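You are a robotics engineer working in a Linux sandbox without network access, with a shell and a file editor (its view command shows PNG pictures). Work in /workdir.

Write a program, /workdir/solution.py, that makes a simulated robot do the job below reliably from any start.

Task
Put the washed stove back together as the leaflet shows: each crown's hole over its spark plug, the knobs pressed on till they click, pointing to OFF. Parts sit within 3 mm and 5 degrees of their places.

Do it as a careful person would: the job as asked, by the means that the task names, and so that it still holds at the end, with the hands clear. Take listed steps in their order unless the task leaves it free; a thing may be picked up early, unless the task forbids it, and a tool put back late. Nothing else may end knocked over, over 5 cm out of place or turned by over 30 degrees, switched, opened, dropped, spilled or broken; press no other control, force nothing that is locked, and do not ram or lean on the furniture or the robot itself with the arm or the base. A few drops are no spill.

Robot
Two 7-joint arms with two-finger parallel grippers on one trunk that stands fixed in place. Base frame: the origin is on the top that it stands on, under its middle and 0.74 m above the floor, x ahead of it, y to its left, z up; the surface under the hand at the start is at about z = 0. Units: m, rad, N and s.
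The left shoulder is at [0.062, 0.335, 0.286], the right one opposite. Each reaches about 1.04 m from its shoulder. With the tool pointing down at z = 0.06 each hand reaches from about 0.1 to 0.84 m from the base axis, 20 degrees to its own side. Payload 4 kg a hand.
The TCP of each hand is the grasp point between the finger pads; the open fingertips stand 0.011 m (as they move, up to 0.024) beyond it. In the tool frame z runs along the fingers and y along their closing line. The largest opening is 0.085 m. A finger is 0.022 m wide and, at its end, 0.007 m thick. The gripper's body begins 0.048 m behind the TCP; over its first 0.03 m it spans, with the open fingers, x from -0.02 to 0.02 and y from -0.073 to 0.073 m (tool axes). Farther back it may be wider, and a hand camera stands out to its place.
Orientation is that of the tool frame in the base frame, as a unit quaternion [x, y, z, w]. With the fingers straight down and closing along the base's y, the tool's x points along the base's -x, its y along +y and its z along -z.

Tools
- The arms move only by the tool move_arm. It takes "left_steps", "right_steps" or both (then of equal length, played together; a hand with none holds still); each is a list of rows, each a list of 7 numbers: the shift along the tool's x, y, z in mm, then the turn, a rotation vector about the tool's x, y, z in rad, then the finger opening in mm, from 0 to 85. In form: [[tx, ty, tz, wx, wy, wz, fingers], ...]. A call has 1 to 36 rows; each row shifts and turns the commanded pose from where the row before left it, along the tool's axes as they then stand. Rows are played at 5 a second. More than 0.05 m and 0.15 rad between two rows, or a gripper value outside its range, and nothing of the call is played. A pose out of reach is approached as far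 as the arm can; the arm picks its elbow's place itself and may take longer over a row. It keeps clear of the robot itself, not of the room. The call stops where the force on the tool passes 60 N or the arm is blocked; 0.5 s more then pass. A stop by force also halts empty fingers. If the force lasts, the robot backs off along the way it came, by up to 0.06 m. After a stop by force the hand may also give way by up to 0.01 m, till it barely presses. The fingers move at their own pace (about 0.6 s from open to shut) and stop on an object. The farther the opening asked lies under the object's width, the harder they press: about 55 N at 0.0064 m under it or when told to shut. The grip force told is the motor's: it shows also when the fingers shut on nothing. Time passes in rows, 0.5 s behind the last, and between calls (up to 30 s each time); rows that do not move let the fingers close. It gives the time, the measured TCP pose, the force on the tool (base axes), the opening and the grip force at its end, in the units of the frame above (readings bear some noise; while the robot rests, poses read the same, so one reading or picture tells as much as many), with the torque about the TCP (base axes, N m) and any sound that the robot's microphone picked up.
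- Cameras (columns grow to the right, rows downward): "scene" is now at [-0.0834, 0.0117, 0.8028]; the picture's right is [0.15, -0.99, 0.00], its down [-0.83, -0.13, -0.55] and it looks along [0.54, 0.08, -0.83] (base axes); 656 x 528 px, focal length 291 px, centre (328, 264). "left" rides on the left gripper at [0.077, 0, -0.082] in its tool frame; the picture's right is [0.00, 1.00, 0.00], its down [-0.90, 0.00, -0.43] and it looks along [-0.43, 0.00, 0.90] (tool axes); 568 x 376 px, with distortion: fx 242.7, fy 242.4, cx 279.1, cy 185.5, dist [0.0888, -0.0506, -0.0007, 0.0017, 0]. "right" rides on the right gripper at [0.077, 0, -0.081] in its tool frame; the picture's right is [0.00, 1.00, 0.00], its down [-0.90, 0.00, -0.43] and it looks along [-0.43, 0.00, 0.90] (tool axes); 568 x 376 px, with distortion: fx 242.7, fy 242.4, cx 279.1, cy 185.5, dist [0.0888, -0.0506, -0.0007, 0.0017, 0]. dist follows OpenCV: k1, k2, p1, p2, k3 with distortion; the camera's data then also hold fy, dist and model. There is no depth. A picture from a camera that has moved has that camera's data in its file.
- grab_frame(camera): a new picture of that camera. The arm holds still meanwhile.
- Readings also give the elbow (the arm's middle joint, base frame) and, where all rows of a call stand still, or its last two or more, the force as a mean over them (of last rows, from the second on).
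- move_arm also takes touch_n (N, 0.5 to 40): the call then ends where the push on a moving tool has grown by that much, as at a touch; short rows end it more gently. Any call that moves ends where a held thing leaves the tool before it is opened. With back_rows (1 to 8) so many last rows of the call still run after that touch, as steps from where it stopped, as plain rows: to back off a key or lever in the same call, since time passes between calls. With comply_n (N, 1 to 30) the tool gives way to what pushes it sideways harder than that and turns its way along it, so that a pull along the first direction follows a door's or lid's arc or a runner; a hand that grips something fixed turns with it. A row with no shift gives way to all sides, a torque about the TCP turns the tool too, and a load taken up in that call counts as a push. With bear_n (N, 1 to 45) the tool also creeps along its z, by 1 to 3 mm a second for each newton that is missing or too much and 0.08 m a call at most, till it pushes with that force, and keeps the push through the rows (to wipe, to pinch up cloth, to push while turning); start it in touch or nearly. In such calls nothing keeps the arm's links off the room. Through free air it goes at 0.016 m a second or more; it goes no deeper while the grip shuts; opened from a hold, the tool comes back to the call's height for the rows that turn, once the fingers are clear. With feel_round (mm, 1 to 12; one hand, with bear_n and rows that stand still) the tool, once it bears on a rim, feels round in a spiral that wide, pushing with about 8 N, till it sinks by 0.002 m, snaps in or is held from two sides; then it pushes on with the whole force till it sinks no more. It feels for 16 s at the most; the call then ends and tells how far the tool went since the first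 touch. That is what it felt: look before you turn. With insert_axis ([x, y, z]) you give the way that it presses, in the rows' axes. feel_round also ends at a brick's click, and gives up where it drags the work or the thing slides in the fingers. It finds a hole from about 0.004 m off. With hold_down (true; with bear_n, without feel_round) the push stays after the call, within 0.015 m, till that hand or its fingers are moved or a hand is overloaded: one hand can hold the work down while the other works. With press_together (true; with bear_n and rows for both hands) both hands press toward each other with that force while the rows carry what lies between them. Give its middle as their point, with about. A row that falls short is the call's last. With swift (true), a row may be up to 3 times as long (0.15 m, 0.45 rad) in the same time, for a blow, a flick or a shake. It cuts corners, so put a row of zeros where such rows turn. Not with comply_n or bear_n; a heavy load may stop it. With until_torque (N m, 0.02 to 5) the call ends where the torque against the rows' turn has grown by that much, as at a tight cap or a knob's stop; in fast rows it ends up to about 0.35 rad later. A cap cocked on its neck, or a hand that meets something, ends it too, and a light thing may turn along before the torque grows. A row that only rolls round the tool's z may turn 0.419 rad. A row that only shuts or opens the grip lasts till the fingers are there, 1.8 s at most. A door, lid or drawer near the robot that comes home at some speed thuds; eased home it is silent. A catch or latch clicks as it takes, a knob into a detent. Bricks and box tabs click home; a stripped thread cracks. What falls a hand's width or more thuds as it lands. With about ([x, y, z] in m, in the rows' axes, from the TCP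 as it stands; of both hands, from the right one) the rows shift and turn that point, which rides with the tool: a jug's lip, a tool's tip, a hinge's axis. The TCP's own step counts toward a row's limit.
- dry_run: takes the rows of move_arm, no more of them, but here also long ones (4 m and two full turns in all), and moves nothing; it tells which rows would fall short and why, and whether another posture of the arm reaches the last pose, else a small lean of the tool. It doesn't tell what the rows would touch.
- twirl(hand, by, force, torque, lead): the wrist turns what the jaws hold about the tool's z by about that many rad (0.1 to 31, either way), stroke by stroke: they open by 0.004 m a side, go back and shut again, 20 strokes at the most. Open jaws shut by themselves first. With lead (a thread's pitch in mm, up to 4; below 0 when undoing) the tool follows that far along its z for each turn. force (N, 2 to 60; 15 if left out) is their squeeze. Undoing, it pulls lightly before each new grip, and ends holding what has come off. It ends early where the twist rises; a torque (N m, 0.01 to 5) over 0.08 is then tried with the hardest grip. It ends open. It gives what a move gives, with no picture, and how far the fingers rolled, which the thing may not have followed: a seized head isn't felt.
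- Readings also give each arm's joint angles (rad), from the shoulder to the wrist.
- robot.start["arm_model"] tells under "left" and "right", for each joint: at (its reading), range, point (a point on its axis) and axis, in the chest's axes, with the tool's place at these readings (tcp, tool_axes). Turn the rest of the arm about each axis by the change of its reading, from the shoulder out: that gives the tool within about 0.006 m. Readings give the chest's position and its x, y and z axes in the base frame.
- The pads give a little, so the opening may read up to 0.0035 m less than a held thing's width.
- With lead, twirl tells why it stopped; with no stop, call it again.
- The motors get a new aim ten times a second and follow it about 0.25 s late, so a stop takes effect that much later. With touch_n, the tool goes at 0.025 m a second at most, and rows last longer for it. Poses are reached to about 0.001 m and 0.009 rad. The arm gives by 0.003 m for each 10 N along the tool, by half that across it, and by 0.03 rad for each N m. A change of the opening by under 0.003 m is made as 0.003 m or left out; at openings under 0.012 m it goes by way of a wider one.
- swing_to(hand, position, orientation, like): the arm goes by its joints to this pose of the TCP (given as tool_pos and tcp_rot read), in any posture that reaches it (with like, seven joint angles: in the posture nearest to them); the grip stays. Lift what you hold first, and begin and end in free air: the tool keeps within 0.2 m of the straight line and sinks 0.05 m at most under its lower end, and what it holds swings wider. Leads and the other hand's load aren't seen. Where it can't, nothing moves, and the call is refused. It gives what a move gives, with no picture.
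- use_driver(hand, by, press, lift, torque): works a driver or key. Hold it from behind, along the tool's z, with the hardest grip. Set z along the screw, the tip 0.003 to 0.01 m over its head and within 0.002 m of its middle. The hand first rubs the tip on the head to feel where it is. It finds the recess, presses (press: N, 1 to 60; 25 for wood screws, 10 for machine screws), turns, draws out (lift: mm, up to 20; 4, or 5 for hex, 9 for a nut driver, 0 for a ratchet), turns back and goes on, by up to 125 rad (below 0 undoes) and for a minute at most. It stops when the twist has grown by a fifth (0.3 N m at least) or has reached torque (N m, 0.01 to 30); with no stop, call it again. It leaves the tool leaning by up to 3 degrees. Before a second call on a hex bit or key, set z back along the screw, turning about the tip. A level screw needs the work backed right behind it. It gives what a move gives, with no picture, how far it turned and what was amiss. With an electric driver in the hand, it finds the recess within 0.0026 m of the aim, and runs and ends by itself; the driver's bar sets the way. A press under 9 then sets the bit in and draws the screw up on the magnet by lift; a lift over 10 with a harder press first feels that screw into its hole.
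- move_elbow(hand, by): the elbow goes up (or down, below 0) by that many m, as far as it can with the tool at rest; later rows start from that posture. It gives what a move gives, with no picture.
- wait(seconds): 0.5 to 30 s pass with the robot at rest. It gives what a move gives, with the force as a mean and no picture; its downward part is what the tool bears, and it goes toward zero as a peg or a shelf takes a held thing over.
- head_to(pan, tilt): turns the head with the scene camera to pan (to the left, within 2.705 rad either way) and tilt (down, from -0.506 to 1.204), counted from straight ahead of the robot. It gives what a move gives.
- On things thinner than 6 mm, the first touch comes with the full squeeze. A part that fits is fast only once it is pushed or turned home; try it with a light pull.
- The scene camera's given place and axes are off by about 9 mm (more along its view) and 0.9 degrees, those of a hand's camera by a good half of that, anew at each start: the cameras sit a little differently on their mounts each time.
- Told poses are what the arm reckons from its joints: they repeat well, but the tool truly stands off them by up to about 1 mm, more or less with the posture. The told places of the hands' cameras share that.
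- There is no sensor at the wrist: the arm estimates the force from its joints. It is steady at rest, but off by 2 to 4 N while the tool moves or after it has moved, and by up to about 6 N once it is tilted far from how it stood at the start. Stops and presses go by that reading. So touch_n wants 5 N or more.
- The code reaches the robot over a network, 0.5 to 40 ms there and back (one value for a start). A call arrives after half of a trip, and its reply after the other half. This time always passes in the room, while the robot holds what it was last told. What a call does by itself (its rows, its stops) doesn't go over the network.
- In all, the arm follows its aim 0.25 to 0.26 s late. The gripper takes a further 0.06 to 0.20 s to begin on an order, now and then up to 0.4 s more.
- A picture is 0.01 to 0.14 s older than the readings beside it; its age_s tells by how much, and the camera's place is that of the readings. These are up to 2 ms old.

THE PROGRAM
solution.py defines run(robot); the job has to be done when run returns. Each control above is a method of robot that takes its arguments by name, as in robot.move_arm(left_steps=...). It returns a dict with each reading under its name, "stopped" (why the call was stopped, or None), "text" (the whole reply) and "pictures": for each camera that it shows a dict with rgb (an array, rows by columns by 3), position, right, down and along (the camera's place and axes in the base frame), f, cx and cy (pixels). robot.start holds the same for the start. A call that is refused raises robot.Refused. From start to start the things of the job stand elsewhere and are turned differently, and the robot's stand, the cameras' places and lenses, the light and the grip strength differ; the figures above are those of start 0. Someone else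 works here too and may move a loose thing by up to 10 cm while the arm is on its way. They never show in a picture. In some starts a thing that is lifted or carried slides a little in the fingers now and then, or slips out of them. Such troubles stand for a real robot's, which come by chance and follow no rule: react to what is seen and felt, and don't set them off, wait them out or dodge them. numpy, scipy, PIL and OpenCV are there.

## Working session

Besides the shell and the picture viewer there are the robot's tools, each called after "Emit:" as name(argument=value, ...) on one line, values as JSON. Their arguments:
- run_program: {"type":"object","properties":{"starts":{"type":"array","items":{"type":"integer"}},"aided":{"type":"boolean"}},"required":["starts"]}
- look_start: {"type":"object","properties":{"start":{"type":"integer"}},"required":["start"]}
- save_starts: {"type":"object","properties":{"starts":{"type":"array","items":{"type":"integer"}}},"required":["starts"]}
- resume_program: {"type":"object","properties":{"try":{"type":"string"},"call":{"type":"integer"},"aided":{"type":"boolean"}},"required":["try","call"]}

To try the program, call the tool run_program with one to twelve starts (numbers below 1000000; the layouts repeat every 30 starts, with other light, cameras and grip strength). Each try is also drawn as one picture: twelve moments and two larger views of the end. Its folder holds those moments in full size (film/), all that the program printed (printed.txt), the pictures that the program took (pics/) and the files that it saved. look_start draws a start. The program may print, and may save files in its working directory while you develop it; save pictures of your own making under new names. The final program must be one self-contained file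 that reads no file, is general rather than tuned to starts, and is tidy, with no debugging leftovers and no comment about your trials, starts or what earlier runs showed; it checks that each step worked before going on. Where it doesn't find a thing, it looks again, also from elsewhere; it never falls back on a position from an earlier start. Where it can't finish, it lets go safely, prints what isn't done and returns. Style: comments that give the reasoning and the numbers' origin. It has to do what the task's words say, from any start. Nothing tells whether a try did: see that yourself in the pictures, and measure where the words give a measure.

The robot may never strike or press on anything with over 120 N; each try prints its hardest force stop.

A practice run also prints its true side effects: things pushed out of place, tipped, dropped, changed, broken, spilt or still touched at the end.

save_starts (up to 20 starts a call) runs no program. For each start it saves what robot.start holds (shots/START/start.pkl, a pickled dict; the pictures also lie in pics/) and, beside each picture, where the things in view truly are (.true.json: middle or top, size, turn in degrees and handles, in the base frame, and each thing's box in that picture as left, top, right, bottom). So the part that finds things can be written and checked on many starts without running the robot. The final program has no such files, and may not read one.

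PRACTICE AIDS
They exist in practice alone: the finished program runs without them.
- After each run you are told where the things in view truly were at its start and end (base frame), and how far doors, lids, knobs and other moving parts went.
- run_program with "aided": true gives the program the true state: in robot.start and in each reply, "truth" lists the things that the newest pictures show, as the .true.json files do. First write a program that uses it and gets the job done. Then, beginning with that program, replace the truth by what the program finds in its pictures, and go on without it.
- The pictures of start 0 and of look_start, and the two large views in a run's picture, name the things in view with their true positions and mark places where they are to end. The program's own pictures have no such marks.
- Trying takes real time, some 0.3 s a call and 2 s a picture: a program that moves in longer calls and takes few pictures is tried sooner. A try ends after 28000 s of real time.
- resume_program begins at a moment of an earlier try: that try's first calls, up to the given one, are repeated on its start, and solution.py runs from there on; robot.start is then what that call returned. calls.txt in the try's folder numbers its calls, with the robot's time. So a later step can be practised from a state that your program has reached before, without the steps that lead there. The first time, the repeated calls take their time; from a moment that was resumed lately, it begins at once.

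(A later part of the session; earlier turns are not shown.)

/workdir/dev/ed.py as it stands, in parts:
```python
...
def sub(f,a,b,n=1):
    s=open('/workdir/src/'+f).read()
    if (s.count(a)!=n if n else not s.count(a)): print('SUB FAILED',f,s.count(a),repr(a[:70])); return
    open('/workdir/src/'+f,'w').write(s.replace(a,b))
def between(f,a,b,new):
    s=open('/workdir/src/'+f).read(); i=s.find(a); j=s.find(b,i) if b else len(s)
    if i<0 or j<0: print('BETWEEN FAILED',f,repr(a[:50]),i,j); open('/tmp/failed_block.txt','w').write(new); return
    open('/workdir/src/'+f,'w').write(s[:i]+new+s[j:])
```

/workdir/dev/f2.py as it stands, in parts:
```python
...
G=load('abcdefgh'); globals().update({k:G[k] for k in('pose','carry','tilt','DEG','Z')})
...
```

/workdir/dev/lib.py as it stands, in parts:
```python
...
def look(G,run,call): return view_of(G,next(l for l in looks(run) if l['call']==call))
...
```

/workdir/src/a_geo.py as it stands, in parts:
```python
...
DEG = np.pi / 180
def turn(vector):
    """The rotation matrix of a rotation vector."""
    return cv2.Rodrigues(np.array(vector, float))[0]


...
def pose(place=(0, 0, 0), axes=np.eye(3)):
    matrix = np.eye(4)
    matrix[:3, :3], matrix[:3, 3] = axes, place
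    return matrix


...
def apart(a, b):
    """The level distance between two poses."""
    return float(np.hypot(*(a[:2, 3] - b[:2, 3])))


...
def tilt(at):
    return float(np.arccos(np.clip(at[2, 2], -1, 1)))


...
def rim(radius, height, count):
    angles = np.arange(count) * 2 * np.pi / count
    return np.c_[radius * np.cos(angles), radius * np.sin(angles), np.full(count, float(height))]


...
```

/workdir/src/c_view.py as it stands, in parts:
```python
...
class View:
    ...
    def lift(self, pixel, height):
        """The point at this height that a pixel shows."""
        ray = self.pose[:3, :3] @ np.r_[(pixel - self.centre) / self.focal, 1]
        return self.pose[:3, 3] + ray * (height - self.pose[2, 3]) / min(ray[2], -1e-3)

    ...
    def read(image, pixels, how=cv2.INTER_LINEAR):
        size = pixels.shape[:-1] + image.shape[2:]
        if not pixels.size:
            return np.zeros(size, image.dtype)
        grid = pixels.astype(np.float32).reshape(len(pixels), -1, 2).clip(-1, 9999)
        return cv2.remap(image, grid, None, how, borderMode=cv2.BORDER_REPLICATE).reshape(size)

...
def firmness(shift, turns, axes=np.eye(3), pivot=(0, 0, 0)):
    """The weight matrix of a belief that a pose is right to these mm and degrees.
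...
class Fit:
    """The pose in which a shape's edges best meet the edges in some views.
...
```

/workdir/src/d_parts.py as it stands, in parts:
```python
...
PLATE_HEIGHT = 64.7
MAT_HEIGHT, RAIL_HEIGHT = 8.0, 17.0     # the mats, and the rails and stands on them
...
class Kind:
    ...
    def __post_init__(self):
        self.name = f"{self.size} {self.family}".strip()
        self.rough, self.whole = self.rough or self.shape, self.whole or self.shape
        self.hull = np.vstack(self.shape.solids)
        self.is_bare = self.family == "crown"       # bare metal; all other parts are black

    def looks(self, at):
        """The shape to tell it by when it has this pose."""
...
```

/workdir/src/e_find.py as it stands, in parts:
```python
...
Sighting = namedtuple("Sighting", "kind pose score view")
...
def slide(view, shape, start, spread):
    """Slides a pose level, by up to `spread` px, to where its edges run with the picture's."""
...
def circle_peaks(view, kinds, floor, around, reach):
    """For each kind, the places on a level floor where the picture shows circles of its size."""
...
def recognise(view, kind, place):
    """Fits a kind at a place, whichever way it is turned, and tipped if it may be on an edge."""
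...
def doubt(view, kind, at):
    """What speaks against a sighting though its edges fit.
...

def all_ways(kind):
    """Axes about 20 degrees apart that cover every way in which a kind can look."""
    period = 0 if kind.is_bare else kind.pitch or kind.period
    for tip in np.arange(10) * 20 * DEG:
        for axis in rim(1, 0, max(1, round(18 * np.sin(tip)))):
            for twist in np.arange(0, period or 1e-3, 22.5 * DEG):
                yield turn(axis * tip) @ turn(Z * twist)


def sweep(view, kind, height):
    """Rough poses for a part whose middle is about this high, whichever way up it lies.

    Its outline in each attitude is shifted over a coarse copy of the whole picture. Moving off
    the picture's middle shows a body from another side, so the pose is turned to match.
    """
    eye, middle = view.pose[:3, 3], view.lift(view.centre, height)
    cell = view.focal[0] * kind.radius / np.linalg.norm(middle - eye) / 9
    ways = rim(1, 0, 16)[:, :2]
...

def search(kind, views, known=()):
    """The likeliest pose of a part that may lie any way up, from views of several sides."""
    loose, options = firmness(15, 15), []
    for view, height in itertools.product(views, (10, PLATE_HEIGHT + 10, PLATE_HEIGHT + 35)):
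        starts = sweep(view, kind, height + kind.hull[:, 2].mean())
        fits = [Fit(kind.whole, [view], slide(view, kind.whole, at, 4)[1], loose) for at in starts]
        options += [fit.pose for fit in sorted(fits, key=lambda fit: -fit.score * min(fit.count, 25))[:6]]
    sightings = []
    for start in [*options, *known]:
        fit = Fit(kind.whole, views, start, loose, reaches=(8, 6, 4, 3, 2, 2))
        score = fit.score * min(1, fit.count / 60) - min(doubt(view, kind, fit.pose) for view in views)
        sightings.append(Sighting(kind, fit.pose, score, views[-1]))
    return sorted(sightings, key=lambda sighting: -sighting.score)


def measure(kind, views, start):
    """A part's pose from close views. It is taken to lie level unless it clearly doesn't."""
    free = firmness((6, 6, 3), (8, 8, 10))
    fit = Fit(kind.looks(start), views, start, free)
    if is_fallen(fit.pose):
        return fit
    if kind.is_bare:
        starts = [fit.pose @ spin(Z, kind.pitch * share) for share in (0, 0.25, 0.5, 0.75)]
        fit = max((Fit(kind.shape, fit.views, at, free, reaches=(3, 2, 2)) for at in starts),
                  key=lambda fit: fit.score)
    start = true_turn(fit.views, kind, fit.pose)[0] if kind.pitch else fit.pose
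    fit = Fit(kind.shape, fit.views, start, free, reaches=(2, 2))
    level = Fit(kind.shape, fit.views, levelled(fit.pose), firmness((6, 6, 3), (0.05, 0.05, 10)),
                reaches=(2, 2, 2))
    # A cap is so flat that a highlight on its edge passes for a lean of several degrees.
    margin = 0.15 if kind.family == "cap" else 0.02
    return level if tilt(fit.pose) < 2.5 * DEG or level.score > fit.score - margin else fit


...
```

```bash
cd /workdir; cat dev/harness.py; cat dev/ed.py; cat dev/lib.py; cat dev/f2.py; cat dev/cv.sh
```

```text
# ======================= DEV HARNESS =======================
import pickle as _pk, sys as _sys, time as _time, traceback as _tb
np.set_printoptions(suppress=True, linewidth=200, precision=1)
_DROP = 0.0
_LOG = []; _DROPPED = []
_REC = []
def dbg(*a):
    _LOG.append(' '.join(str(x) for x in a))
def _p6(at):
    return f"[{at[0,3]:.1f} {at[1,3]:.1f} {at[2,3]:.1f} h{heading(at)/DEG:.1f} t{tilt(at)/DEG:.1f}]"
def _o6(a, b):
    o = offset(a, b); return f"({o[0]:.1f} {o[1]:.1f} {o[2]:.1f} | {o[3]/DEG:.1f} {o[4]/DEG:.1f} {o[5]/DEG:.1f})"
class _Spy:
    def __init__(s, robot):
        s.r = robot; s.start = robot.start; s.Refused = robot.Refused; s.n = 0; s.truth = robot.start.get('truth') or []; s.t = 0
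        _REC.append(('start', {}, {k: v for k, v in robot.start.items()}))
    carrying = False
    def inject(s, k):
        if not s.carrying: return False
        s.carrying = False
        key = 'left_steps' if 'left_steps' in k else 'right_steps'; rows = k[key]
        if len(rows) < 6 or _RNG.random() > _DROP: return False
        at = int(_RNG.integers(len(rows)//4, len(rows)-1)); rows = [list(r) for r in rows[:at+2]]
        for r in rows[at-1:]: r[6] = min(85.0, s.held + 16)
        k[key] = rows; return True
    def __getattr__(s, name):
        def call(**k):
            s.n += 1
            fake = name == 'move_arm' and s.inject(k)
            try: r = getattr(s.r, name)(**k)
            except s.Refused as e:
                dbg(f'#{s.n} {name} REFUSED {e}'); _REC.append((name, k, str(e))); raise
            if fake: r['text'] += '\nINJECTED: the held thing left the tool'
            slim = {kk: v for kk, v in r.items() if kk != 'pictures'}
            slim['pictures'] = {c: {a: b for a, b in p.items() if a != 'rgb'} for c, p in (r.get('pictures') or {}).items()}
            _REC.append((name, k, slim))
            s.t = r.get('t', s.t)
            if name == 'grab_frame':
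                s.truth = r.get('truth') or []; dbg(f'#{s.n} pic {k["camera"]}')
            elif name == 'dry_run':
                if 'fall short' in r['text']: dbg(f'#{s.n} dry', r['text'][:260])
            else:
                h = k.get('hand') or ('left' if 'left_steps' in k else 'right')
                extra = [l[:150] for l in r['text'].split('\n') if not l.startswith(('t:', 'left_', 'right_', 'chest', 'head'))]
                opt = {a: b for a, b in k.items() if a in ('touch_n', 'bear_n', 'feel_round', 'by')}
                dbg(f"#{s.n} {name[:9]} {h[0]} t{r['t']} n{len(k.get(h+'_steps', []))}", opt or '', np.array(r[h+'_tool_pos'])*1000, 'F', r[h+'_contact_force'], 'w', round(r[h+'_gripper_width']*1000, 1), 'q', np.degrees(r[h+'_joint angles']).round().astype(int).tolist(), extra or '')
            return r
        return call
def _H(kind): return 8 if kind is RING else kind.hull[:,2].max()
def _tr(kind, at=None):
    T = [t for t in _SPY.truth if t['name'].replace('stove ', '') == kind.name or (kind is STOVE and t['name'] == 'table stove')]
    if not T: return ''
    if at is not None: T.sort(key=lambda t: np.hypot(*(np.array(t['centre'][:2])*1000-at[:2, 3])))
    t = T[0]; yaw = t['yaw'] + (90 if kind in (KNOB, STOVE) else 45 if 'trivet' in kind.name else 0)
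    if at is None: return f"TRUE {np.array(t['centre'])*1000} h{yaw} t{t['tilt']}"
    mid = carry(at, (-32.3, 12.0, -19.7) if kind is STOVE else Z*_H(kind)/2)
    return f"ERR {mid-np.array(t['centre'])*1000} dh {wrap(heading(at)-yaw*DEG, kind.period or 1e-9)/DEG:.1f} tilt {tilt(at)/DEG:.1f}/{t['tilt']}"
def _wrap(owner, name, after):
    f = owner[name] if isinstance(owner, dict) else getattr(owner, name)
    def g(*a, **k):
        r = f(*a, **k)
        try: after(r, *a, **k)
        except Exception: dbg('LOGERR', _tb.format_exc()[-300:])
        return r
    if isinstance(owner, dict): owner[name] = g
    else: setattr(owner, name, g)
_wrap(globals(), 'calibrate', lambda r, sights: dbg('  CALIB n', len(sights), [round(f.score, 2) for _, f in sights], _o6(r[0], np.eye(4)), _p6(r[1]), _tr(STOVE, r[1])))
_wrap(globals(), 'measure', lambda r, kind, views, start, **k: dbg('  MEASURE', kind.name, len(views), _p6(r.pose), f's{r.score:.2f} n{r.count}', _tr(kind, r.pose), 'from', _o6(r.pose, start)))
_ls = lambda s, view=None: '; '.join(f"{'*' if view and x.view.told is view.told else ''}{x.kind.name} {x.pose[:3,3].round().astype(int).tolist()} {x.score:.2f}" + (f' t{tilt(x.pose)/DEG:.0f}' if tilt(x.pose) > .1 else '') for x in s.loose)
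_wrap(Scene, 'update', lambda r, s, view, **k: dbg('  LOOSE', _ls(s, view)))
_wrap(Job, 'seek', lambda r, s, kind, point: dbg('  SEEK', kind.name, point, '->', [(_p6(x.pose), round(x.score, 2), _tr(kind, x.pose)) for x in s.scene.known(kind)], _tr(kind)))
_wrap(Scene, 'see_stove', lambda r, s, view, *a: dbg('  STOVE', _o6(r.pose, s.stove), f's{r.score:.2f} n{r.count}'))
_wrap(Job, 'in_hand', lambda r, s, view, kind, hold: dbg('  INHAND', kind.name, _o6(inverse(view.tool)@r.pose, inverse(hold.tool)), f's{r.score:.2f} n{r.count}', _tr(kind, r.pose)))
_pl = lambda p: f"c{p.cost:.1f} {p.arm.name} pitch {p.hold.pitch} w{p.hold.width} roll {p.arm.stance(p.start@p.hold.tool)[5]/DEG:.0f}->{p.arm.stance(p.goal.pose@p.hold.tool)[5]/DEG:.0f} goal {_p6(p.goal.pose)} {'' if p.goal.place else 'STOPOVER'}"
_wrap(Job, 'choose', lambda r, s, part, arms: dbg('  PLAN', part.kind.name, len(r), r and _pl(r[0])))
_wrap(Job, 'feasible', lambda r, s, o: r is o[0] or dbg('  OTHER PLAN', _pl(r)))
_wrap(Job, 'probe', lambda r, s, tool: dbg('  PROBE', _o6(s.arm.tool, tool), f'h {r:.2f}'))
def _seated(r, s, place, view):
    ts = [t for t in _SPY.truth if t['name'] == 'table stove']; at = s.scene.stove @ place.at
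    if ts: at = pose(np.r_[np.array(ts[0]['centre'][:2])*1000, PLATE_HEIGHT], turn(Z*heading(s.scene.stove))) @ pose((32.3, -12, 0)) @ place.at
    dbg('  SEATED', r, place.kind.name, _tr(place.kind, at))
_wrap(Job, 'check', _seated)
def _before(name, text):
    f = getattr(Job, name)
    def g(s, *a): dbg(text(s, *a)); return f(s, *a)
    setattr(Job, name, g)
_before('move', lambda s, kind: f'===== {kind.name} t{_SPY.t}')
_before('audit', lambda s: f'===== AUDIT t{_SPY.t}')
_SKIP = _DROP > 0.45
if _SKIP:   # data gathering: a part that can't be had is skipped
    _assemble = Job.assemble; ATTEMPTS = 3
    def _asm(s):
        while s.scene.empty:
            _assemble(s)
            if s.scene.empty:
                p = s.scene.empty[0]; dbg('!! SKIP', p.kind.name); s.scene.places.remove(p); s.scene.astray.pop(p.kind, None); s.is_upset = False
                for q in s.scene.empty:
                    if apart(q.at, p.at) < 1 and q.kind.family != 'trivet': s.scene.places.remove(q)
    Job.assemble = _asm
    Job.audit = lambda s: setattr(s, 'is_upset', False)
_bring = Job.bring
def _br(s, kind, plan, at):
    _SPY.carrying = bool(plan.goal.place) and at is plan.goal.pose and (plan.goal.place not in _DROPPED or not _SKIP); _DROPPED.append(plan.goal.place); _SPY.held = plan.hold.width; return _bring(s, kind, plan, at)
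Job.bring = _br
_LOOKS = []
_look = Arm.look
def _spy_look(arm):
    v = _look(arm); fr = _sys._getframe(1); st = []; kind = plan = sc = None
    while fr:
        st.append(fr.f_code.co_name); L = fr.f_locals; kind = kind or L.get('kind'); plan = plan or L.get('plan'); sc = sc or getattr(L.get('self'), 'scene', None); fr = fr.f_back
    _LOOKS.append(dict(call=_SPY.n, hand=arm.name, tool=arm.tool, width=arm.width, mount=arm.mount_error, told=v.told, stack=[x for x in st if x != 'g'][:5], kind=kind and kind.name, truth=_SPY.truth,
        stove=sc and sc.stove, filled=sc and [(p.kind.name, p.at) for p in sc.filled], loose=sc and [(s.kind.name, s.pose, s.score) for s in sc.loose],
        hold=plan and plan.hold.tool, pitch=plan and plan.hold.pitch, goal=plan and plan.goal.pose))
    return v
Arm.look = _spy_look
_print = print
def print(*a): dbg('!!', *a); _print(*a)
_run = run
def run(robot):
    global _SPY, _RNG
    _SPY = _Spy(robot); _RNG = np.random.default_rng(int(robot.start['pictures']['left']['f']*1000) + int(_DROP*1000))
    try: _run(_SPY)
    except Exception: dbg(_tb.format_exc()); _print(_tb.format_exc()[-600:])
    finally:
        if getattr(robot, 'offline', None) is not True:
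            open('log.txt', 'w').write('\n'.join(_LOG)+'\n'); _pk.dump(_REC, open('rec.pkl', 'wb')); _pk.dump(_LOOKS, open('looks.pkl', 'wb'))
def _rw(f,fn):
    s=open('/workdir/src/'+f).read(); open('/workdir/src/'+f,'w').write(fn(s) or s)
def sub(f,a,b,n=1):
    s=open('/workdir/src/'+f).read()
    if (s.count(a)!=n if n else not s.count(a)): print('SUB FAILED',f,s.count(a),repr(a[:70])); return
    open('/workdir/src/'+f,'w').write(s.replace(a,b))
def between(f,a,b,new):
    s=open('/workdir/src/'+f).read(); i=s.find(a); j=s.find(b,i) if b else len(s)
    if i<0 or j<0: print('BETWEEN FAILED',f,repr(a[:50]),i,j); open('/tmp/failed_block.txt','w').write(new); return
    open('/workdir/src/'+f,'w').write(s[:i]+new+s[j:])
import sys,json,pickle,glob,time,numpy as np,cv2
def load(names='abc'):
    g={}
    for f in sorted(glob.glob('/workdir/src/*.py')):
        if f.split('/')[-1][0] in names: exec(compile(open(f).read(),f,'exec'),g)
    return g
def loadpic(f):
    d=json.load(open(f[:-4]+'.json')); d['rgb']=cv2.imread(f)[...,::-1].copy(); return d
def mount(G,h):
    d=pickle.load(open('/workdir/shots/0/start.pkl','rb')); p=d['pictures'][h]
    from scipy.spatial.transform import Rotation as R
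    T=G['pose'](np.array(d[h+'_tool_pos'])*1000,R.from_quat(d[h+'_tcp_rot']).as_matrix())
    u,_,v=np.linalg.svd(np.array([p[k] for k in('right','down','along')]).T)
    return G['inverse'](T)@G['pose'](np.array(p['position'])*1000,u@v)
def old(G,run,n,h,w=85):
    c=pickle.load(open('/workdir/dev/corr0.pkl','rb'))[h]; p=loadpic(f'/workdir/runs/{run:03d}_start0/pics/{n:03d}_{h}.png')
    u,_,v=np.linalg.svd(np.array([p[k] for k in('right','down','along')]).T)
    tool=G['pose'](np.array(p['position'])*1000,u@v)@G['inverse'](mount(G,h))
    v=G['View'](p,tool,w,G['pose'](c[:3]*1000,G['turn'](c[3:6]))); v.name=f'{run}/{n}'; return v
def draw(G,v,items=(),sc=2,crop=None,mask=True,gamma=0.7,size=None):
    im=(255*(v.colour[...,::-1]/255)**gamma).astype(np.uint8)
    if crop is not None:
        c=v.project(np.array(crop[0],float)); r=crop[1]*v.focal[0]/max(20,((crop[0]-v.pose[:3,3])@v.pose[:3,2])); S=size or 400; sc=S/2/r; o=c-r; W=H=S
    else: o=np.zeros(2); H,W=int(im.shape[0]*sc),int(im.shape[1]*sc)
    M=np.array([[sc,0,-o[0]*sc],[0,sc,-o[1]*sc]]); im=cv2.warpAffine(im,M,(W,H),flags=cv2.INTER_CUBIC)
    if mask:
        m=cv2.warpAffine(v.hidden*255,M,(W,H))>127; cs,_=cv2.findContours(m.astype(np.uint8),cv2.RETR_LIST,cv2.CHAIN_APPROX_NONE); cv2.drawContours(im,cs,-1,(255,120,0),1)
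    for sh,at in items:
        P,px,n,g=v.edges(sh,at); f,c=v.steps(sh.mix[P],px,n,2)
        for u,ff,cc in zip(px,f,c):
            cv2.circle(im,tuple(((u-o)*sc).round().astype(int).tolist()),1,(0,255,0) if abs(ff+.35)<1 and cc>.06 else (0,0,255),-1)
    im=im[::-1,::-1].copy(); cv2.putText(im,getattr(v,'name',''),(3,14),0,.5,(0,255,255)); return im
def sheet(ims,cols,out='/workdir/m.png'):
    h=max(i.shape[0] for i in ims);w=max(i.shape[1] for i in ims)
    ims=[cv2.copyMakeBorder(i,0,h-i.shape[0],0,w-i.shape[1],0) for i in ims]
    while len(ims)%cols: ims.append(np.zeros_like(ims[0]))
    cv2.imwrite(out,np.vstack([np.hstack(ims[i:i+cols]) for i in range(0,len(ims),cols)]))
_LK={}
def looks(run):
    if run not in _LK:
        _LK[run]=pickle.load(open(f'/workdir/runs/{run}/looks.pkl','rb'))
        fs=sorted(f for f in glob.glob(f'/workdir/runs/{run}/pics/*.png') if not f.split('/')[-1].startswith('000'))
        for l,f in zip(_LK[run],fs[len(fs)-len(_LK[run]):]): l.setdefault('file',f)
    return _LK[run]
def view_of(G,l):
    p=loadpic(l['file'])
    if 'told' in l: p['position']=l['told'][:3,3]/1000
    v=G['View'](p,l['tool'],l['width'],l['mount']); v.name=l['file'].split('/')[-3].replace('start','')+'#%d'%l['call']; v.l=l; return v
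def look(G,run,call): return view_of(G,next(l for l in looks(run) if l['call']==call))
def height(k): return 8 if k.name=='ring' else k.hull[:,2].max()
def kind_of(G,name): return next(k for k in G['KINDS'] if k.name==name.replace('stove ',''))
def true_parts(G,l):
    """(kind, pose, tilt) by the truth; tilt direction unknown, so level."""
    out=[]
    for t in l['truth']:
        n=t['name'].replace('stove ','')
        if n in [k.name for k in G['KINDS']]:
            k=kind_of(G,n); yaw=t['yaw']+(90 if n=='knob' else 45 if 'trivet' in n else 0)
            out.append((k,G['pose'](np.array(t['centre'])*1000-(0,0,height(k)/2),G['turn']((0,0,np.radians(yaw)))),t['tilt']))
    return out
def scene_of(G,l):
    sc=G['Scene'](l['stove'])
    for n,at in l['filled']: sc.filled.append(next(p for p in sc.empty if p.kind.name==n and np.allclose(p.at[:2,3],at[:2,3])))
    sc.loose=[G['Sighting'](kind_of(G,n),at,s,view_of(G,l) if 0 else None) for n,at,s in l['loose']]
    return sc
"""Offline test of search() on the seek views that followed each drop."""
from lib import *
import re,os
G=load('abcdefgh'); globals().update({k:G[k] for k in('pose','carry','tilt','DEG','Z')})
def cases(runs):
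    for run in runs:
        L=looks(run); log=open(f'/workdir/runs/{run}/log.txt').read().split('\n'); n=0
        for x in log:
            if x.startswith('#'): n=int(x[1:].split()[0])
            m=re.match(r'!! (.*): it slipped',x)
            if m:
                V=[]
                for l in L:
                    if l['call']>n:
                        if 'seek' in l['stack'] and len(V)<3: V.append(l)
                        elif V: break
                if len(V)>=2: yield run,n,m[1],V
def setup(name,V):
    k=kind_of(G,name); sc=scene_of(G,V[0]); views=[view_of(G,l) for l in V]
    T=[t for l in V for t in l['truth'] if t['name'].replace('stove ','')==name]
    others=[s.pose for s in sc.loose if s.kind is k]+[sc.stove@p.at for p in sc.filled if p.kind is k]
    T=[t for t in T if all(np.hypot(*(np.array(t['centre'][:2])*1000-o[:2,3]))>12 for o in others)]
    return k,sc,views,(T[0] if T else None)
if __name__=='__main__':
    ims=[]; sel=sys.argv[2] if len(sys.argv)>2 else '.'
    for run,n,name,V in cases(sys.argv[1].split(',')):
        if not re.search(sel,f'{run} {n} {name}'): continue
        k,sc,views,t=setup(name,V); U=[sc.unexplained(v) for v in views]; t0=time.time(); S=G['search'](k,U); dt=time.time()-t0
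        def err(s): return (np.linalg.norm(carry(s.pose,Z*height(k)/2)-np.array(t['centre'])*1000),abs(tilt(s.pose)/DEG-t['tilt'])) if t else (999,999)
        ok=lambda s: err(s)[0]<8 and err(s)[1]<14
        good=next((s for s in S if ok(s)),None); bad=next((s for s in S if not ok(s)),None)
        print(f"{'ok ' if ok(S[0]) else 'BAD'} {run[4:]} {n} {name} z{t and t['centre'][2]} t{t and t['tilt']} | good",good and f'{good.score:.2f} e{err(good)[0]:.1f}/{err(good)[1]:.0f}','| bad',bad and f'{bad.score:.2f} e{err(bad)[0]:.0f} t{tilt(bad.pose)/DEG:.0f}',f'{dt:.0f}s',flush=True)
        if len(sys.argv)>3:
            c=np.array(t['centre'])*1000
            for u in U: ims.append(draw(G,u,[(k.whole,S[0].pose)],crop=(c,k.radius*1.4+8),size=250,gamma=.6))
    if ims: sheet(ims,6)
#!/bin/sh
# compact per-part view of runs
for r in "$@"; do echo; echo "## $r"; grep -E '=====|PROBE|SEATED|!!|SEEK|Traceback|Error' /workdir/runs/$r/log.txt | sed -E 's/  PROBE .*h (\S+)/\1/; s/  SEATED (\w)\w+ [a-z ]*(ERR )?/\1 /; s/ tilt 0.0\// t/; s/ +/ /g' | tr '\n' ' ' | sed 's/=====/\n/g' | cut -c1-${W:-260}; done
```

```bash
cd /workdir; grep -n "FALLEN\|any_way_grips\|EITHER\|search_stove" src/*.py; ls runs | tail -30 | tr '\n' ' '; echo; grep -h "SEEK" runs/014*/log.txt | cut -c1-230 | head -70
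```

```text
src/i_job.py:129:                scene.search_stove(view, kind)
004_start0 005_start0 006_start0 007_start17 007_start22 007_start6 008_start0 008_start17 008_start19 009_start19 010_start1 010_start10 010_start17 010_start2 010_start24 010_start28 010_start3 010_start4 010_start5 010_start6 010_start7 010_start8 011_start0 012_start8 013_start17 013_start6 014_start0 014_start12 014_start3 014_start9 
  SEEK medium crown [397.7 -39.3  74.2] -> [('[416.9 -92.8 66.6 h1.5 t16.6]', 0.86, 'ERR [ 0.6 -1.1 -3.1] dh 41.5 tilt 16.6/16')] TRUE [417. -95.  81.] h-40.0 t16
  SEEK medium crown [416.9 -92.8  66.6] -> [('[416.5 -92.5 65.7 h2.0 t17.4]', 0.78, 'ERR [-0.1 -1.  -4. ] dh 42.0 tilt 17.4/16')] TRUE [417. -95.  81.] h-40.0 t16
  SEEK small crown [392.6 -35.5  74.2] -> [('[320.8 -131.6 4.8 h0.1 t20.2]', 0.9, 'ERR [  1.8 -38.3 -62.1] dh -164.9 tilt 20.2/180')] TRUE [319. -97.  77.] h165.0 t180
  SEEK small crown [ 320.8 -131.6    4.8] -> [('[488.6 -180.8 14.0 h1.3 t16.4]', 0.62, 'ERR [172.3 -85.1 -52.6] dh -163.7 tilt 16.4/180')] TRUE [319. -97.  77.] h165.0 t180
  SEEK large crown [385.6 301.2   0. ] -> [('[374.5 349.6 11.0 h-0.9 t3.5]', 0.92, 'ERR [1.3 0.4 3. ] dh 36.1 tilt 3.5/5')] TRUE [373. 348.  27.] h-37.0 t5
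  SEEK ring [394.6 211.9 110.4] -> [('[397.1 228.1 95.7 h-0.1 t2.2]', 0.97, 'ERR [ 1.1 -0.7 -0.3] dh 0.0 tilt 2.2/2')] TRUE [396. 229. 100.] h-149.0 t2
  SEEK centre cap [484.5 319.1   0. ] -> [('[364.8 170.3 66.3 h9.4 t14.5]', 0.87, 'ERR [ -98.7 -202.    58.5] dh -0.0 tilt 14.5/180')] TRUE [464. 373.  11.] h-129.0 t180
  SEEK centre cap [364.8 170.3  66.3] -> [('[459.2 366.6 14.2 h0.0 t0.7]', 0.99, 'ERR [-4.9 -6.4  6.4] dh -0.0 tilt 0.7/180')] TRUE [464. 373.  11.] h-129.0 t180
  SEEK medium trivet [ 465.7 -214.6    0. ] -> [('[451.8 -264.5 12.9 h-11.4 t5.2]', 0.91, 'ERR [-0.9  1.  -1.2] dh -0.4 tilt 5.2/5')] TRUE [ 452. -268.   43.] h-11.0 t5
  SEEK medium trivet [ 453.9 -265.     0. ] -> [('[453.0 -266.0 12.8 h78.9 t5.4]', 0.93, 'ERR [-0.6 -0.7 -1.4] dh -0.1 tilt 5.4/5')] TRUE [ 453. -268.   43.] h-11.0 t5
  SEEK small trivet [ 474.8 -219.1    6.5] -> [('[475.7 -219.7 6.7 h26.3 t0.1]', 0.81, 'ERR [-0.3 -0.6 -1.3] dh 0.3 tilt 0.1/0')] TRUE [ 476. -219.   37.] h-64.0 t0
  SEEK small trivet [ 475.7 -219.7    6.7] -> [('[475.4 -219.3 6.0 h26.3 t0.1]', 0.84, 'ERR [-0.6 -0.3 -2. ] dh 0.3 tilt 0.1/0')] TRUE [ 476. -219.   37.] h-64.0 t0
  SEEK large trivet [432.7 256.1  73.9] -> [] TRUE [448. 302.  75.] h-23.0 t50
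  SEEK large trivet [ 471.7 -262.1    4.6] -> [] TRUE [448. 302.  75.] h-23.0 t50
  SEEK knob [282.4  36.1  65.3] -> [('[342.1 -403.7 7.9 h21.7 t0.6]', 0.97, 'ERR [-1.   0.4 -0.7] dh -1.3 tilt 0.6/0'), ('[256.6 -398.0 8.1 h-88.8 t0.3]', 0.96, 'ERR [-0.5  0.  -0.5] dh -0.8 tilt 0.3/0'), ('[281.4 69.3 72.3 h40.8 
  SEEK knob [279.6  18.4  65.5] -> [('[342.7 -404.5 7.4 h22.0 t0.6]', 0.97, 'ERR [-0.4 -0.4 -1.2] dh -1.0 tilt 0.6/0'), ('[256.6 -398.0 8.1 h-88.8 t0.3]', 0.96, 'ERR [-0.5  0.  -0.5] dh -0.8 tilt 0.3/0')] TRUE [280.  19.  80.] h30
  SEEK medium crown [406.2  15.8  74.2] -> [] TRUE [403. -17.  84.] h18.0 t4
  SEEK medium crown [406.2  15.8  74.2] -> [('[404.7 -0.3 91.5 h0.2 t12.3]', 0.68, 'ERR [ 1.8 14.2 19.1] dh -17.8 tilt 12.3/4')] TRUE [403. -17.  84.] h18.0 t4
  SEEK small crown [415.  28.  74.] -> [('[406.8 5.1 105.5 h-0.1 t1.0]', 0.68, 'ERR [-34.2 -62.1  36.4] dh 7.9 tilt 1.0/172')] TRUE [441.  67.  80.] h-8.0 t172
  SEEK small crown [406.8   5.1 105.5] -> [('[405.9 0.7 107.4 h0.0 t0.0]', 0.6, 'ERR [-35.1 -66.3  38.2] dh 8.0 tilt 0.0/172')] TRUE [441.  67.  80.] h-8.0 t172
  SEEK large crown [389.9 359.7   0. ] -> [('[369.8 410.6 10.1 h0.0 t1.2]', 0.93, 'ERR [-1.3  0.   2.1] dh 25.0 tilt 1.2/0')] TRUE [371. 411.  27.] h-25.0 t0
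  SEEK ring [406.5 269.1 110.3] -> [('[409.2 280.8 96.9 h-1.3 t2.4]', 0.95, 'ERR [ 0.2 -0.   0.9] dh -0.0 tilt 2.4/2')] TRUE [409. 281. 100.] h-150.0 t2
  SEEK centre cap [487.6 364.1   0. ] -> [('[488.2 396.0 10.9 h0.0 t0.4]', 0.97, 'ERR [0.2 0.9 3.1] dh -0.0 tilt 0.4/180')] TRUE [488. 395.  11.] h-105.0 t180
  SEEK medium trivet [ 504.4 -300.6    0. ] -> [('[467.8 -373.1 4.4 h23.5 t5.0]', 0.93, 'ERR [-1.2  0.4 -0.7] dh 0.5 tilt 5.0/5')] TRUE [ 469. -376.   34.] h23.0 t5
  SEEK medium trivet [ 488.3 -280.6    0. ] -> [('[455.5 -352.2 6.0 h26.1 t6.7]', 0.92, 'ERR [-1.4 -0.6 -1.2] dh 0.1 tilt 6.7/7')] TRUE [ 457. -355.   36.] h26.0 t7
  SEEK small trivet [429.8  92.8  65.4] -> [] TRUE [470.  37. 119.] h-49.0 t40
  SEEK small trivet [429.8  92.8  65.4] -> [] TRUE [470.  37. 119.] h-49.0 t40
  SEEK large trivet [504.7 417.8   0. ] -> [] TRUE [349. 526.  42.] h15.0 t176
  SEEK large trivet [504.7 417.8   0. ] -> [] TRUE [348. 526.  42.] h15.0 t176
  SEEK knob [274.6 385.9   0. ] -> [('[239.4 -297.0 9.3 h-161.3 t0.7]', 0.99, 'ERR [ 0.3 -1.1  0.7] dh 0.7 tilt 0.7/0'), ('[340.9 -347.5 8.7 h-126.9 t23.8]', 0.96, 'ERR [-0.  -0.9  1. ] dh -0.9 tilt 23.8/24'), ('[228.8 505.7 14.1 
  SEEK knob [228.8 505.7  14.1] -> [('[239.4 -297.0 9.3 h-161.3 t0.7]', 0.99, 'ERR [ 0.3 -1.1  0.7] dh 0.7 tilt 0.7/0'), ('[340.9 -347.5 8.7 h-126.9 t23.8]', 0.96, 'ERR [-0.  -0.9  1. ] dh -0.9 tilt 23.8/24'), ('[228.0 509.2 15.7 
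  SEEK knob [294.9  39.   65. ] -> [('[340.9 -347.5 8.7 h-126.9 t23.8]', 0.96, 'ERR [-0.  -0.9  1. ] dh -0.9 tilt 23.8/24'), ('[299.6 1.7 64.7 h-48.2 t0.4]', 0.86, 'ERR [ 0.7  0.8 -1.9] dh -0.2 tilt 0.4/0')] TRUE [229. 510.  21.] 
  SEEK knob [ 364.2 -181.2    0. ] -> [('[387.3 -284.8 15.1 h-6.3 t21.0]', 0.63, 'ERR [-0.5 -4.   5.6] dh 151.7 tilt 21.0/180')] TRUE [229. 510.  21.] h194.0 t123
  SEEK knob [ 387.3 -284.8   15.1] -> [('[387.1 -281.2 17.1 h-148.1 t16.4]', 0.69, 'ERR [-1.3 -1.4  8. ] dh 9.9 tilt 16.4/180')] TRUE [229. 510.  21.] h194.0 t123
  SEEK medium crown [410.5 -36.9  74. ] -> [('[382.7 239.4 107.3 h2.7 t8.0]', 0.86, 'ERR [-30.7 316.   36.1] dh 11.7 tilt 8.0/4')] TRUE [413. -75.  83.] h-9.0 t4
  SEEK medium crown [382.7 239.4 107.3] -> [('[410.8 -81.5 66.1 h-0.1 t2.0]', 0.67, 'ERR [-2.3 -7.  -5. ] dh 8.9 tilt 2.0/4')] TRUE [413. -75.  83.] h-9.0 t4
  SEEK small crown [399.  -34.6  74. ] -> [('[382.0 -94.6 69.0 h-2.6 t32.7]', 0.79, 'ERR [ 0.6 -1.  -1.9] dh -13.6 tilt 32.7/37')] TRUE [376. -96.  80.] h11.0 t37
  SEEK small crown [382.  -94.6  69. ] -> [('[378.2 -89.3 78.5 h-0.2 t32.0]', 0.8, 'ERR [-2.8  3.8  7.7] dh -11.2 tilt 32.0/37')] TRUE [376. -96.  80.] h11.0 t37
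  SEEK large crown [385.6 286.4  65.4] -> [] TRUE [369. 338.  45.] h-24.0 t39
  SEEK large crown [ 272.7 -308.6    3. ] -> [] TRUE [369. 338.  45.] h-24.0 t39
  SEEK medium trivet [409.5 -35.6  74. ] -> [('[423.1 -59.9 67.1 h39.3 t3.5]', 0.73, 'ERR [-0.2  0.5 -2. ] dh 0.3 tilt 3.5/3')] TRUE [424. -62.  98.] h39.0 t3
  SEEK small trivet [ 475.3 -108.9    0. ] -> [('[474.1 -158.0 6.6 h34.5 t0.1]', 0.92, 'ERR [ 0.1 -1.  -1.4] dh -0.5 tilt 0.1/0')] TRUE [ 474. -157.   37.] h-55.0 t0
  SEEK large trivet [481.6 385.1   0. ] -> [('[447.3 441.8 7.0 h26.7 t0.1]', 0.94, 'ERR [ 0.3 -1.2 -1. ] dh -0.3 tilt 0.1/0')] TRUE [447. 443.  37.] h-63.0 t0
  SEEK knob [288.   -5.9  65.2] -> [('[233.6 -370.9 6.6 h17.1 t0.2]', 0.97, 'ERR [-1.4 -0.9 -2. ] dh -0.9 tilt 0.2/0'), ('[381.1 -366.8 8.0 h-11.5 t0.7]', 0.96, 'ERR [ 0.2 -0.6 -0.6] dh 0.5 tilt 0.7/0'), ('[287.9 10.5 65.0 h50.0 t
  SEEK knob [ 381.1 -366.8    8. ] -> [('[234.9 -370.3 7.0 h17.2 t0.7]', 0.97, 'ERR [ 0.1 -0.1 -1.6] dh -0.8 tilt 0.7/0')] TRUE [282. -43.  82.] h3.0 t0
  SEEK knob [ 339.9 -166.9    0. ] -> [('[382.0 -368.9 5.7 h-12.8 t1.2]', 0.96, 'ERR [ 0.9 -2.6 -2.9] dh -0.8 tilt 1.2/0')] TRUE [282. -43.  82.] h3.0 t0
  SEEK medium crown [396.7 -46.5  73.9] -> [('[400.2 -83.3 65.0 h-0.0 t1.0]', 0.62, 'ERR [ 2.1 -3.5 -7.2] dh 17.0 tilt 1.0/4')] TRUE [398. -80.  84.] h-17.0 t4
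  SEEK medium crown [400.2 -83.3  65. ] -> [] TRUE [398. -80.  84.] h-17.0 t4
  SEEK small crown [404.3 -35.2  74.1] -> [('[411.5 -61.0 106.5 h0.0 t0.6]', 0.61, 'ERR [-30.5 -67.1  38.3] dh 8.0 tilt 0.6/173')] TRUE [442.   6.  79.] h-8.0 t173
  SEEK small crown [411.5 -61.  106.5] -> [] TRUE [442.   6.  79.] h-8.0 t173
  SEEK large crown [382.9 297.9   0. ] -> [('[364.4 336.9 15.5 h1.8 t17.5]', 0.8, 'ERR [-0.6  0.6  2.6] dh 33.8 tilt 17.5/17')] TRUE [365. 342.  31.] h-32.0 t17
  SEEK ring [399.8 206.6 110.9] -> [('[401.9 226.1 96.7 h-0.2 t2.9]', 0.86, 'ERR [-0.1  0.3  0.7] dh -0.0 tilt 2.9/3')] TRUE [402. 226. 100.] h-152.0 t3
  SEEK centre cap [476.6 295.5   0. ] -> [('[478.3 315.1 5.0 h0.2 t18.8]', 0.97, 'ERR [-1.6  0.1 -0.9] dh 0.0 tilt 18.8/22')] TRUE [480. 314.   9.] h-117.0 t22
  SEEK centre cap [478.3 315.1   5. ] -> [('[478.0 314.4 4.4 h-1.9 t17.9]', 0.98, 'ERR [-2.1 -0.6 -1.5] dh -0.0 tilt 17.9/22')] TRUE [480. 314.   9.] h-117.0 t22
  SEEK medium trivet [ 478.7 -241.5   13.4] -> [('[475.3 -298.7 10.9 h73.4 t3.7]', 0.92, 'ERR [ 0.1 -0.5 -1.2] dh 0.4 tilt 3.7/4')] TRUE [ 475. -300.   41.] h73.0 t4
  SEEK medium trivet [398.5 -45.5  69.8] -> [('[397.8 -45.7 69.5 h43.9 t5.3]', 0.72, 'ERR [ 1.  -0.7 -1.6] dh -0.1 tilt 5.3/5')] TRUE [395. -47. 100.] h134.0 t5
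  SEEK small trivet [424.8  33.9  65.1] -> [('[441.9 -8.7 78.3 h42.4 t4.8]', 0.69, 'ERR [-0.  -0.4 -1.8] dh 0.4 tilt 4.8/5')] TRUE [444.  -7. 109.] h-48.0 t5
  SEEK large trivet [497.6 330.2   0. ] -> [] TRUE [361. 349.  41.] h134.0 t176
  SEEK large trivet [497.6 330.2   0. ] -> [] TRUE [361. 349.  41.] h134.0 t176
  SEEK knob [268.5 315.5   0. ] -> [('[287.1 -387.6 6.3 h80.2 t0.4]', 0.97, 'ERR [-0.8  0.3 -2.3] dh 0.2 tilt 0.4/0'), ('[367.6 -391.7 6.3 h-92.7 t0.4]', 0.96, 'ERR [-0.4  0.2 -2.3] dh -1.7 tilt 0.4/0'), ('[245.4 364.1 9.0 h19.5 t
  SEEK knob [ 308.1 -108.6   65.1] -> [('[367.9 -393.9 5.9 h-90.4 t1.1]', 0.96, 'ERR [-0.1 -2.2 -2.7] dh 0.6 tilt 1.1/0'), ('[128.7 -20.4 106.0 h122.2 t24.3]', 0.75, 'ERR [-149.6 -228.    36.2] dh 123.2 tilt 24.3/0')] TRUE [273. 2
```

```bash
cd /workdir; cat dev/land.py; python3 dev/land.py 014 | head -60
```

```text
import sys,pickle,numpy as np,glob,re
for f in sorted(sum([glob.glob(f'/workdir/runs/{p}_*/rec.pkl') for p in sys.argv[1:]],[])):
    R=pickle.load(open(f,'rb')); L=open(f[:-7]+'log.txt').read().split('\n')
    for j,l in enumerate(L):
        m=re.match(r'!! (.*): it slipped',l)
        if not m: continue
        i=max(int(x[1:].split()[0]) for x in L[:j] if x.startswith('#') and ('left the tool' in x or 'INJ' in x or ' pic ' in x))
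        r=R[i][2]; h='left' if 'left_steps' in R[i][1] else 'right'
        if R[i][0]!='move_arm': r=R[i-1][2]; h=R[i][1]['camera']
        p=np.array(r[h+'_tool_pos'])*1000; out=None
        for n,k,q in R[i+1:i+16]:
            if n=='grab_frame':
                T=[t for t in q['truth'] if t['name'].replace('stove ','')==m[1]]; T.sort(key=lambda t:np.hypot(*(np.array(t['centre'][:2])*1000-p[:2])))
                if T: out=T[0]; break
        print(f.split('/')[-2][-7:],i,'inj' if 'INJ' in r['text'] else 'REAL',m[1],p.round().astype(int).tolist(),'->',out and ([round(c*1000) for c in out['centre']],out['tilt']))
_start0 45 inj medium crown [398, -39, 133] -> ([417, -95, 81], 16)
_start0 72 inj small crown [392, -35, 131] -> ([319, -97, 77], 180)
_start0 100 inj large crown [386, 302, 153] -> ([373, 348, 27], 5)
_start0 128 inj ring [374, 175, 149] -> ([396, 229, 100], 2)
_start0 157 inj centre cap [483, 320, 161] -> ([464, 373, 11], 180)
_start0 205 inj medium trivet [427, -216, 178] -> ([452, -268, 43], 5)
_start0 406 inj large trivet [398, 281, 234] -> ([448, 302, 75], 50)
_start0 472 inj knob [283, 36, 135] -> ([286, 66, 86], 26)
_start0 527 inj knob [405, -197, 132] -> None
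start12 45 inj medium crown [407, 16, 132] -> ([403, -17, 84], 4)
start12 101 inj small crown [412, 30, 132] -> ([441, 67, 80], 172)
start12 129 inj large crown [390, 360, 154] -> ([371, 411, 27], 0)
start12 157 inj ring [396, 228, 148] -> ([409, 281, 100], 2)
start12 188 inj centre cap [487, 364, 161] -> ([488, 395, 11], 180)
start12 231 inj medium trivet [470, -322, 177] -> ([469, -376, 34], 5)
start12 246 REAL medium trivet [455, -304, 177] -> ([457, -355, 36], 7)
start12 317 inj small trivet [405, 70, 206] -> ([470, 37, 119], 40)
start12 400 inj large trivet [464, 410, 229] -> ([349, 527, 42], 176)
start12 482 inj knob [275, 386, 134] -> ([229, 510, 21], 123)
start12 514 inj knob [295, 39, 134] -> ([299, 1, 80], 0)
start12 549 inj knob [369, -186, 133] -> ([388, -276, 22], 180)
_start3 45 inj medium crown [410, -37, 131] -> ([413, -75, 83], 4)
_start3 75 inj small crown [399, -34, 131] -> ([376, -96, 80], 37)
_start3 102 inj large crown [386, 286, 154] -> ([369, 338, 45], 39)
_start3 181 inj medium trivet [383, -65, 178] -> ([424, -62, 98], 3)
_start3 213 inj small trivet [448, -129, 206] -> ([474, -157, 37], 0)
_start3 243 inj large trivet [442, 403, 214] -> ([447, 443, 37], 0)
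_start3 283 inj knob [288, -6, 133] -> ([287, 10, 80], 0)
_start3 322 inj knob [340, -167, 175] -> ([308, -228, 26], 90)
_start9 45 inj medium crown [397, -46, 132] -> ([398, -80, 84], 4)
_start9 101 inj small crown [403, -32, 133] -> ([442, 6, 79], 173)
_start9 150 inj large crown [383, 298, 154] -> ([365, 342, 31], 17)
_start9 178 inj ring [411, 247, 149] -> ([402, 226, 100], 3)
_start9 207 inj centre cap [476, 295, 162] -> ([480, 314, 9], 22)
_start9 231 inj medium trivet [442, -241, 178] -> ([475, -300, 41], 4)
_start9 314 inj small trivet [399, 11, 205] -> ([444, -7, 109], 5)
_start9 344 inj large trivet [459, 346, 236] -> ([361, 349, 41], 176)
_start9 423 inj knob [271, 316, 135] -> ([247, 364, 22], 0)
_start9 457 inj knob [307, -108, 133] -> ([392, -150, 17], 101)
```

```bash
cd /workdir; cp -r src dev/src_014; cat > /tmp/e1.py <<'EOF'
import sys; sys.path.insert(0,'/workdir/dev')
from ed import *
between('e_find.py','def all_ways(kind):','def sweep(','''def all_ways(kind):
    """Axes about 20 degrees apart that cover every way in which a kind can look."""
    period = 0 if kind.is_bare else kind.pitch or kind.period
    for tip in np.arange(4 if kind.is_flat else 10) * 20 * DEG:
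        for axis in rim(1, 0, max(1, round(18 * np.sin(tip)))):
            for twist in np.arange(0, period or 1e-3, 22.5 * DEG):
                yield turn(axis * tip) @ turn(Z * twist)


''')
between('e_find.py','def search(','def measure(','''def search(kind, views, near):
    """The likeliest sighting of a part that may lie any way up, from views of several sides.

    What falls out of the hand mostly comes to rest within 120 mm of the point under it.
    """
    slack, starts = firmness(15, 15), []
    for view, floor in itertools.product(views, (MAT_HEIGHT, PLATE_HEIGHT + 5, PLATE_HEIGHT + 30)):
        starts += [recognise(view, kind, place).pose
                   for _, place in circle_peaks(view, [kind], floor, near, 200)]
        fits = [Fit(kind.whole, [view], slide(view, kind.whole, at, 4)[1], slack)
                for at in sweep(view, kind, floor + kind.hull[:, 2].mean())]
        fits.sort(key=lambda fit: -fit.score * min(fit.count, 25))
        starts += [fit.pose for fit in fits[:6]]
    sightings = []
    for start in starts:
        fit = Fit(kind.whole, views, start, slack, reaches=(8, 6, 4, 3, 2, 2))
        doubts = min(doubt(view, kind, fit.pose) for view in views)
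        doubts += max(apart(fit.pose, pose(near)) - 120, 0) / 800
        score = fit.score * min(1, fit.count / 60) - doubts
        sightings.append(Sighting(kind, fit.pose, score, views[-1]))
    return sorted(sightings, key=lambda sighting: -sighting.score)


''')
sub('d_parts.py','''        self.is_bare = self.family == "crown"       # bare metal; all other parts are black
''','''        self.is_bare = self.family == "crown"       # bare metal; all other parts are black
        self.is_flat = self.family in ("cap", "ring")   # these look the same when upside down
''')
EOF
python3 /tmp/e1.py
python3 - <<'EOF'
s=open('/workdir/dev/f2.py').read()
s=s.replace("S=G['search'](k,U)","near=views[0].lift(views[0].centre,30); S=G['search'](k,U,near)")
s=s.replace("abs(tilt(s.pose)/DEG-t['tilt'])) if t","abs(tilt(s.pose)/DEG-(min(t['tilt'],180-t['tilt']) if k.is_flat else t['tilt']))) if t")
s=s.replace("    return k,sc,views,(T[0]","    c=views[0].lift(views[0].centre,30); T.sort(key=lambda t:np.hypot(*(np.array(t['centre'][:2])*1000-c[:2])))\n    return k,sc,views,(T[0]")
open('/workdir/dev/f2.py','w').write(s)
EOF
cd dev; export OMP_NUM_THREADS=1; (python3 f2.py 014_start0,014_start3 > /tmp/a.txt 2>&1 &) ; python3 f2.py 014_start9,014_start12 > /tmp/b.txt 2>&1; sleep 20; cat /tmp/a.txt /tmp/b.txt
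```

```text
ok  start0 47 medium crown z0.081 t16 | good 0.83 e1.5/5 | bad 0.61 e20 t142 2s
ok  start0 74 small crown z0.077 t180 | good 0.69 e1.0/1 | bad 0.60 e98 t35 4s
ok  start0 102 large crown z0.027 t5 | good 0.76 e1.2/2 | bad 0.62 e7 t175 2s
ok  start0 130 ring z0.1 t2 | good 0.96 e1.8/1 | bad 0.59 e78 t57 2s
ok  start0 159 centre cap z0.011 t180 | good 0.85 e1.3/3 | bad 0.54 e220 t42 3s
ok  start0 207 medium trivet z0.043 t5 | good 0.85 e1.3/0 | bad 0.25 e10 t9 6s
ok  start0 408 large trivet z0.075 t50 | good 0.80 e1.3/0 | bad 0.25 e10 t48 9s
ok  start0 474 knob z0.086 t26 | good 0.90 e0.7/1 | bad 0.61 e3 t8 9s
ok  start3 47 medium crown z0.083 t4 | good 0.77 e0.6/0 | bad 0.71 e1 t19 4s
ok  start3 77 small crown z0.08 t37 | good 0.77 e1.7/0 | bad 0.51 e62 t84 3s
ok  start3 104 large crown z0.045 t39 | good 0.73 e1.1/0 | bad 0.49 e14 t136 4s
ok  start3 183 medium trivet z0.098 t3 | good 0.70 e1.1/0 | bad 0.42 e51 t176 10s
ok  start3 215 small trivet z0.037 t0 | good 0.82 e1.8/0 | bad 0.26 e9 t11 6s
ok  start3 245 large trivet z0.037 t0 | good 0.92 e1.3/0 | bad 0.07 e75 t100 6s
ok  start3 285 knob z0.08 t0 | good 0.90 e1.0/1 | bad 0.65 e4 t120 10s
ok  start3 324 knob z0.026 t90 | good 0.81 e1.3/0 | bad 0.57 e164 t110 8s
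ok  start9 47 medium crown z0.084 t4 | good 0.73 e2.7/5 | bad 0.58 e4 t27 4s
ok  start9 103 small crown z0.079 t173 | good 0.82 e0.3/1 | bad 0.58 e8 t10 4s
ok  start9 152 large crown z0.031 t17 | good 0.79 e1.0/1 | bad 0.61 e9 t162 2s
ok  start9 180 ring z0.1 t3 | good 0.85 e1.3/0 | bad 0.34 e60 t55 2s
ok  start9 209 centre cap z0.009 t22 | good 0.78 e1.2/3 | bad 0.59 e2 t58 2s
ok  start9 233 medium trivet z0.041 t4 | good 0.83 e1.7/0 | bad 0.01 e108 t5 6s
ok  start9 316 small trivet z0.109 t5 | good 0.60 e1.6/0 | bad 0.35 e8 t16 10s
ok  start9 346 large trivet z0.041 t176 | good 0.81 e1.8/0 | bad 0.28 e50 t4 10s
ok  start9 425 knob z0.022 t0 | good 0.92 e1.7/1 | bad 0.59 e3 t103 8s
ok  start9 459 knob z0.017 t101 | good 0.87 e2.7/1 | bad 0.48 e327 t25 9s
ok  start12 47 medium crown z0.084 t4 | good 0.73 e1.6/3 | bad 0.51 e11 t104 3s
ok  start12 103 small crown z0.08 t172 | good 0.76 e1.4/1 | bad 0.65 e2 t5 4s
ok  start12 131 large crown z0.027 t0 | good 0.84 e0.5/1 | bad 0.59 e10 t178 2s
ok  start12 159 ring z0.1 t2 | good 0.93 e0.6/0 | bad 0.86 e94 t58 2s
ok  start12 190 centre cap z0.011 t180 | good 0.64 e1.3/3 | bad 0.59 e1 t26 2s
ok  start12 233 medium trivet z0.034 t5 | good 0.89 e1.3/0 | bad -0.09 e41 t117 6s
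ok  start12 248 medium trivet z0.036 t7 | good 0.91 e1.7/0 | bad 0.35 e278 t42 6s
ok  start12 319 small trivet z0.119 t40 | good 0.72 e1.3/0 | bad 0.25 e29 t1 10s
ok  start12 402 large trivet z0.042 t176 | good 0.83 e2.8/0 | bad 0.27 e49 t4 11s
ok  start12 484 knob z0.021 t123 | good 0.87 e1.9/1 | bad 0.58 e3 t81 14s
ok  start12 516 knob z0.08 t0 | good 0.89 e1.0/1 | bad 0.46 e2 t121 11s
ok  start12 551 knob z0.022 t180 | good 0.88 e1.8/1 | bad 0.66 e4 t151 14s
```

```bash
cd /workdir; W=200 dev/cv.sh 013_start6 013_start17 014_start0 014_start3 014_start9 014_start12 | grep -E '^ ?(ring|[a-z]+ cap)|##' | sed -E 's/SEEK.*//'
```

```text
## 013_start6
 ring t137.8 1.80 -0.10 F [-2.8 -0.8 -0.1] dh -0.0 t0 !! ring: it doesn't sit rightly  
 centre cap t247.2 1.46 1.56 1.56 1.46 1.36 1.36 0.86 1.36 1.56 1.16 1.26 1.56 1.96 1.46 1.56 T [-0.8 1.2 -0.4] dh -0.0 t0 
 small cap t305.4 1.78 -0.22 T [ 0.7 -0.6 -1.2] dh -0.0 t0 
 medium cap t334.4 2.44 2.24 1.24 T [-0.2 0.6 -0.8] dh 0.0 t0 
## 013_start17
 ring t126.4 1.89 0.49 T [ 0.2 1. -0.1] dh 0.0 t0 
 centre cap t149.7 1.87 1.67 1.87 -0.03 T [ 0.2 0. -0.4] dh -0.0 t0 
 small cap t179.1 0.57 0.17 0.27 0.17 -0.03 0.27 -1.63 T [ 0.3 -1. -1.2] dh -0.0 t0 
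 medium cap t220.6 2.63 2.13 0.73 T [-0.5 0. -0.8] dh -0.0 t0 
## 014_start0
 ring t206.2 !! ring: it slipped out of the fingers  
 ring t229.2 2.31 0.41 T [-0.9 1.6 -0.1] dh 0.0 t0 
 centre cap t251.9 !! centre cap: it slipped out of the fingers  
 centre cap t276.0 !! centre cap: no grip reaches it 
 centre cap t278.3  
## 014_start3
## 014_start9
 ring t294.8 !! ring: it slipped out of the fingers  
 ring t317.7 1.20 -0.20 T [ 0.9 1.3 -0.1] dh -0.0 t0 
 centre cap t341.1 !! centre cap: it slipped out of the fingers  
 centre cap t362.2 !! centre cap: no grip reaches it 
 centre cap t369.7  
## 014_start12
 ring t259.6 !! ring: it slipped out of the fingers  
 ring t282.8 1.71 -0.09 T [ 0.4 -0. -0.1] dh -0.0 t0 
 centre cap t305.9 !! centre cap: it slipped out of the fingers  
 centre cap t325.2 2.41 2.41 2.71 2.41 2.51 2.31 2.31 2.31 2.21 2.31 2.41 2.21 2.41 2.21 2.21 T [ 0.4 -0. -2.4] dh 0.0 t180 
```

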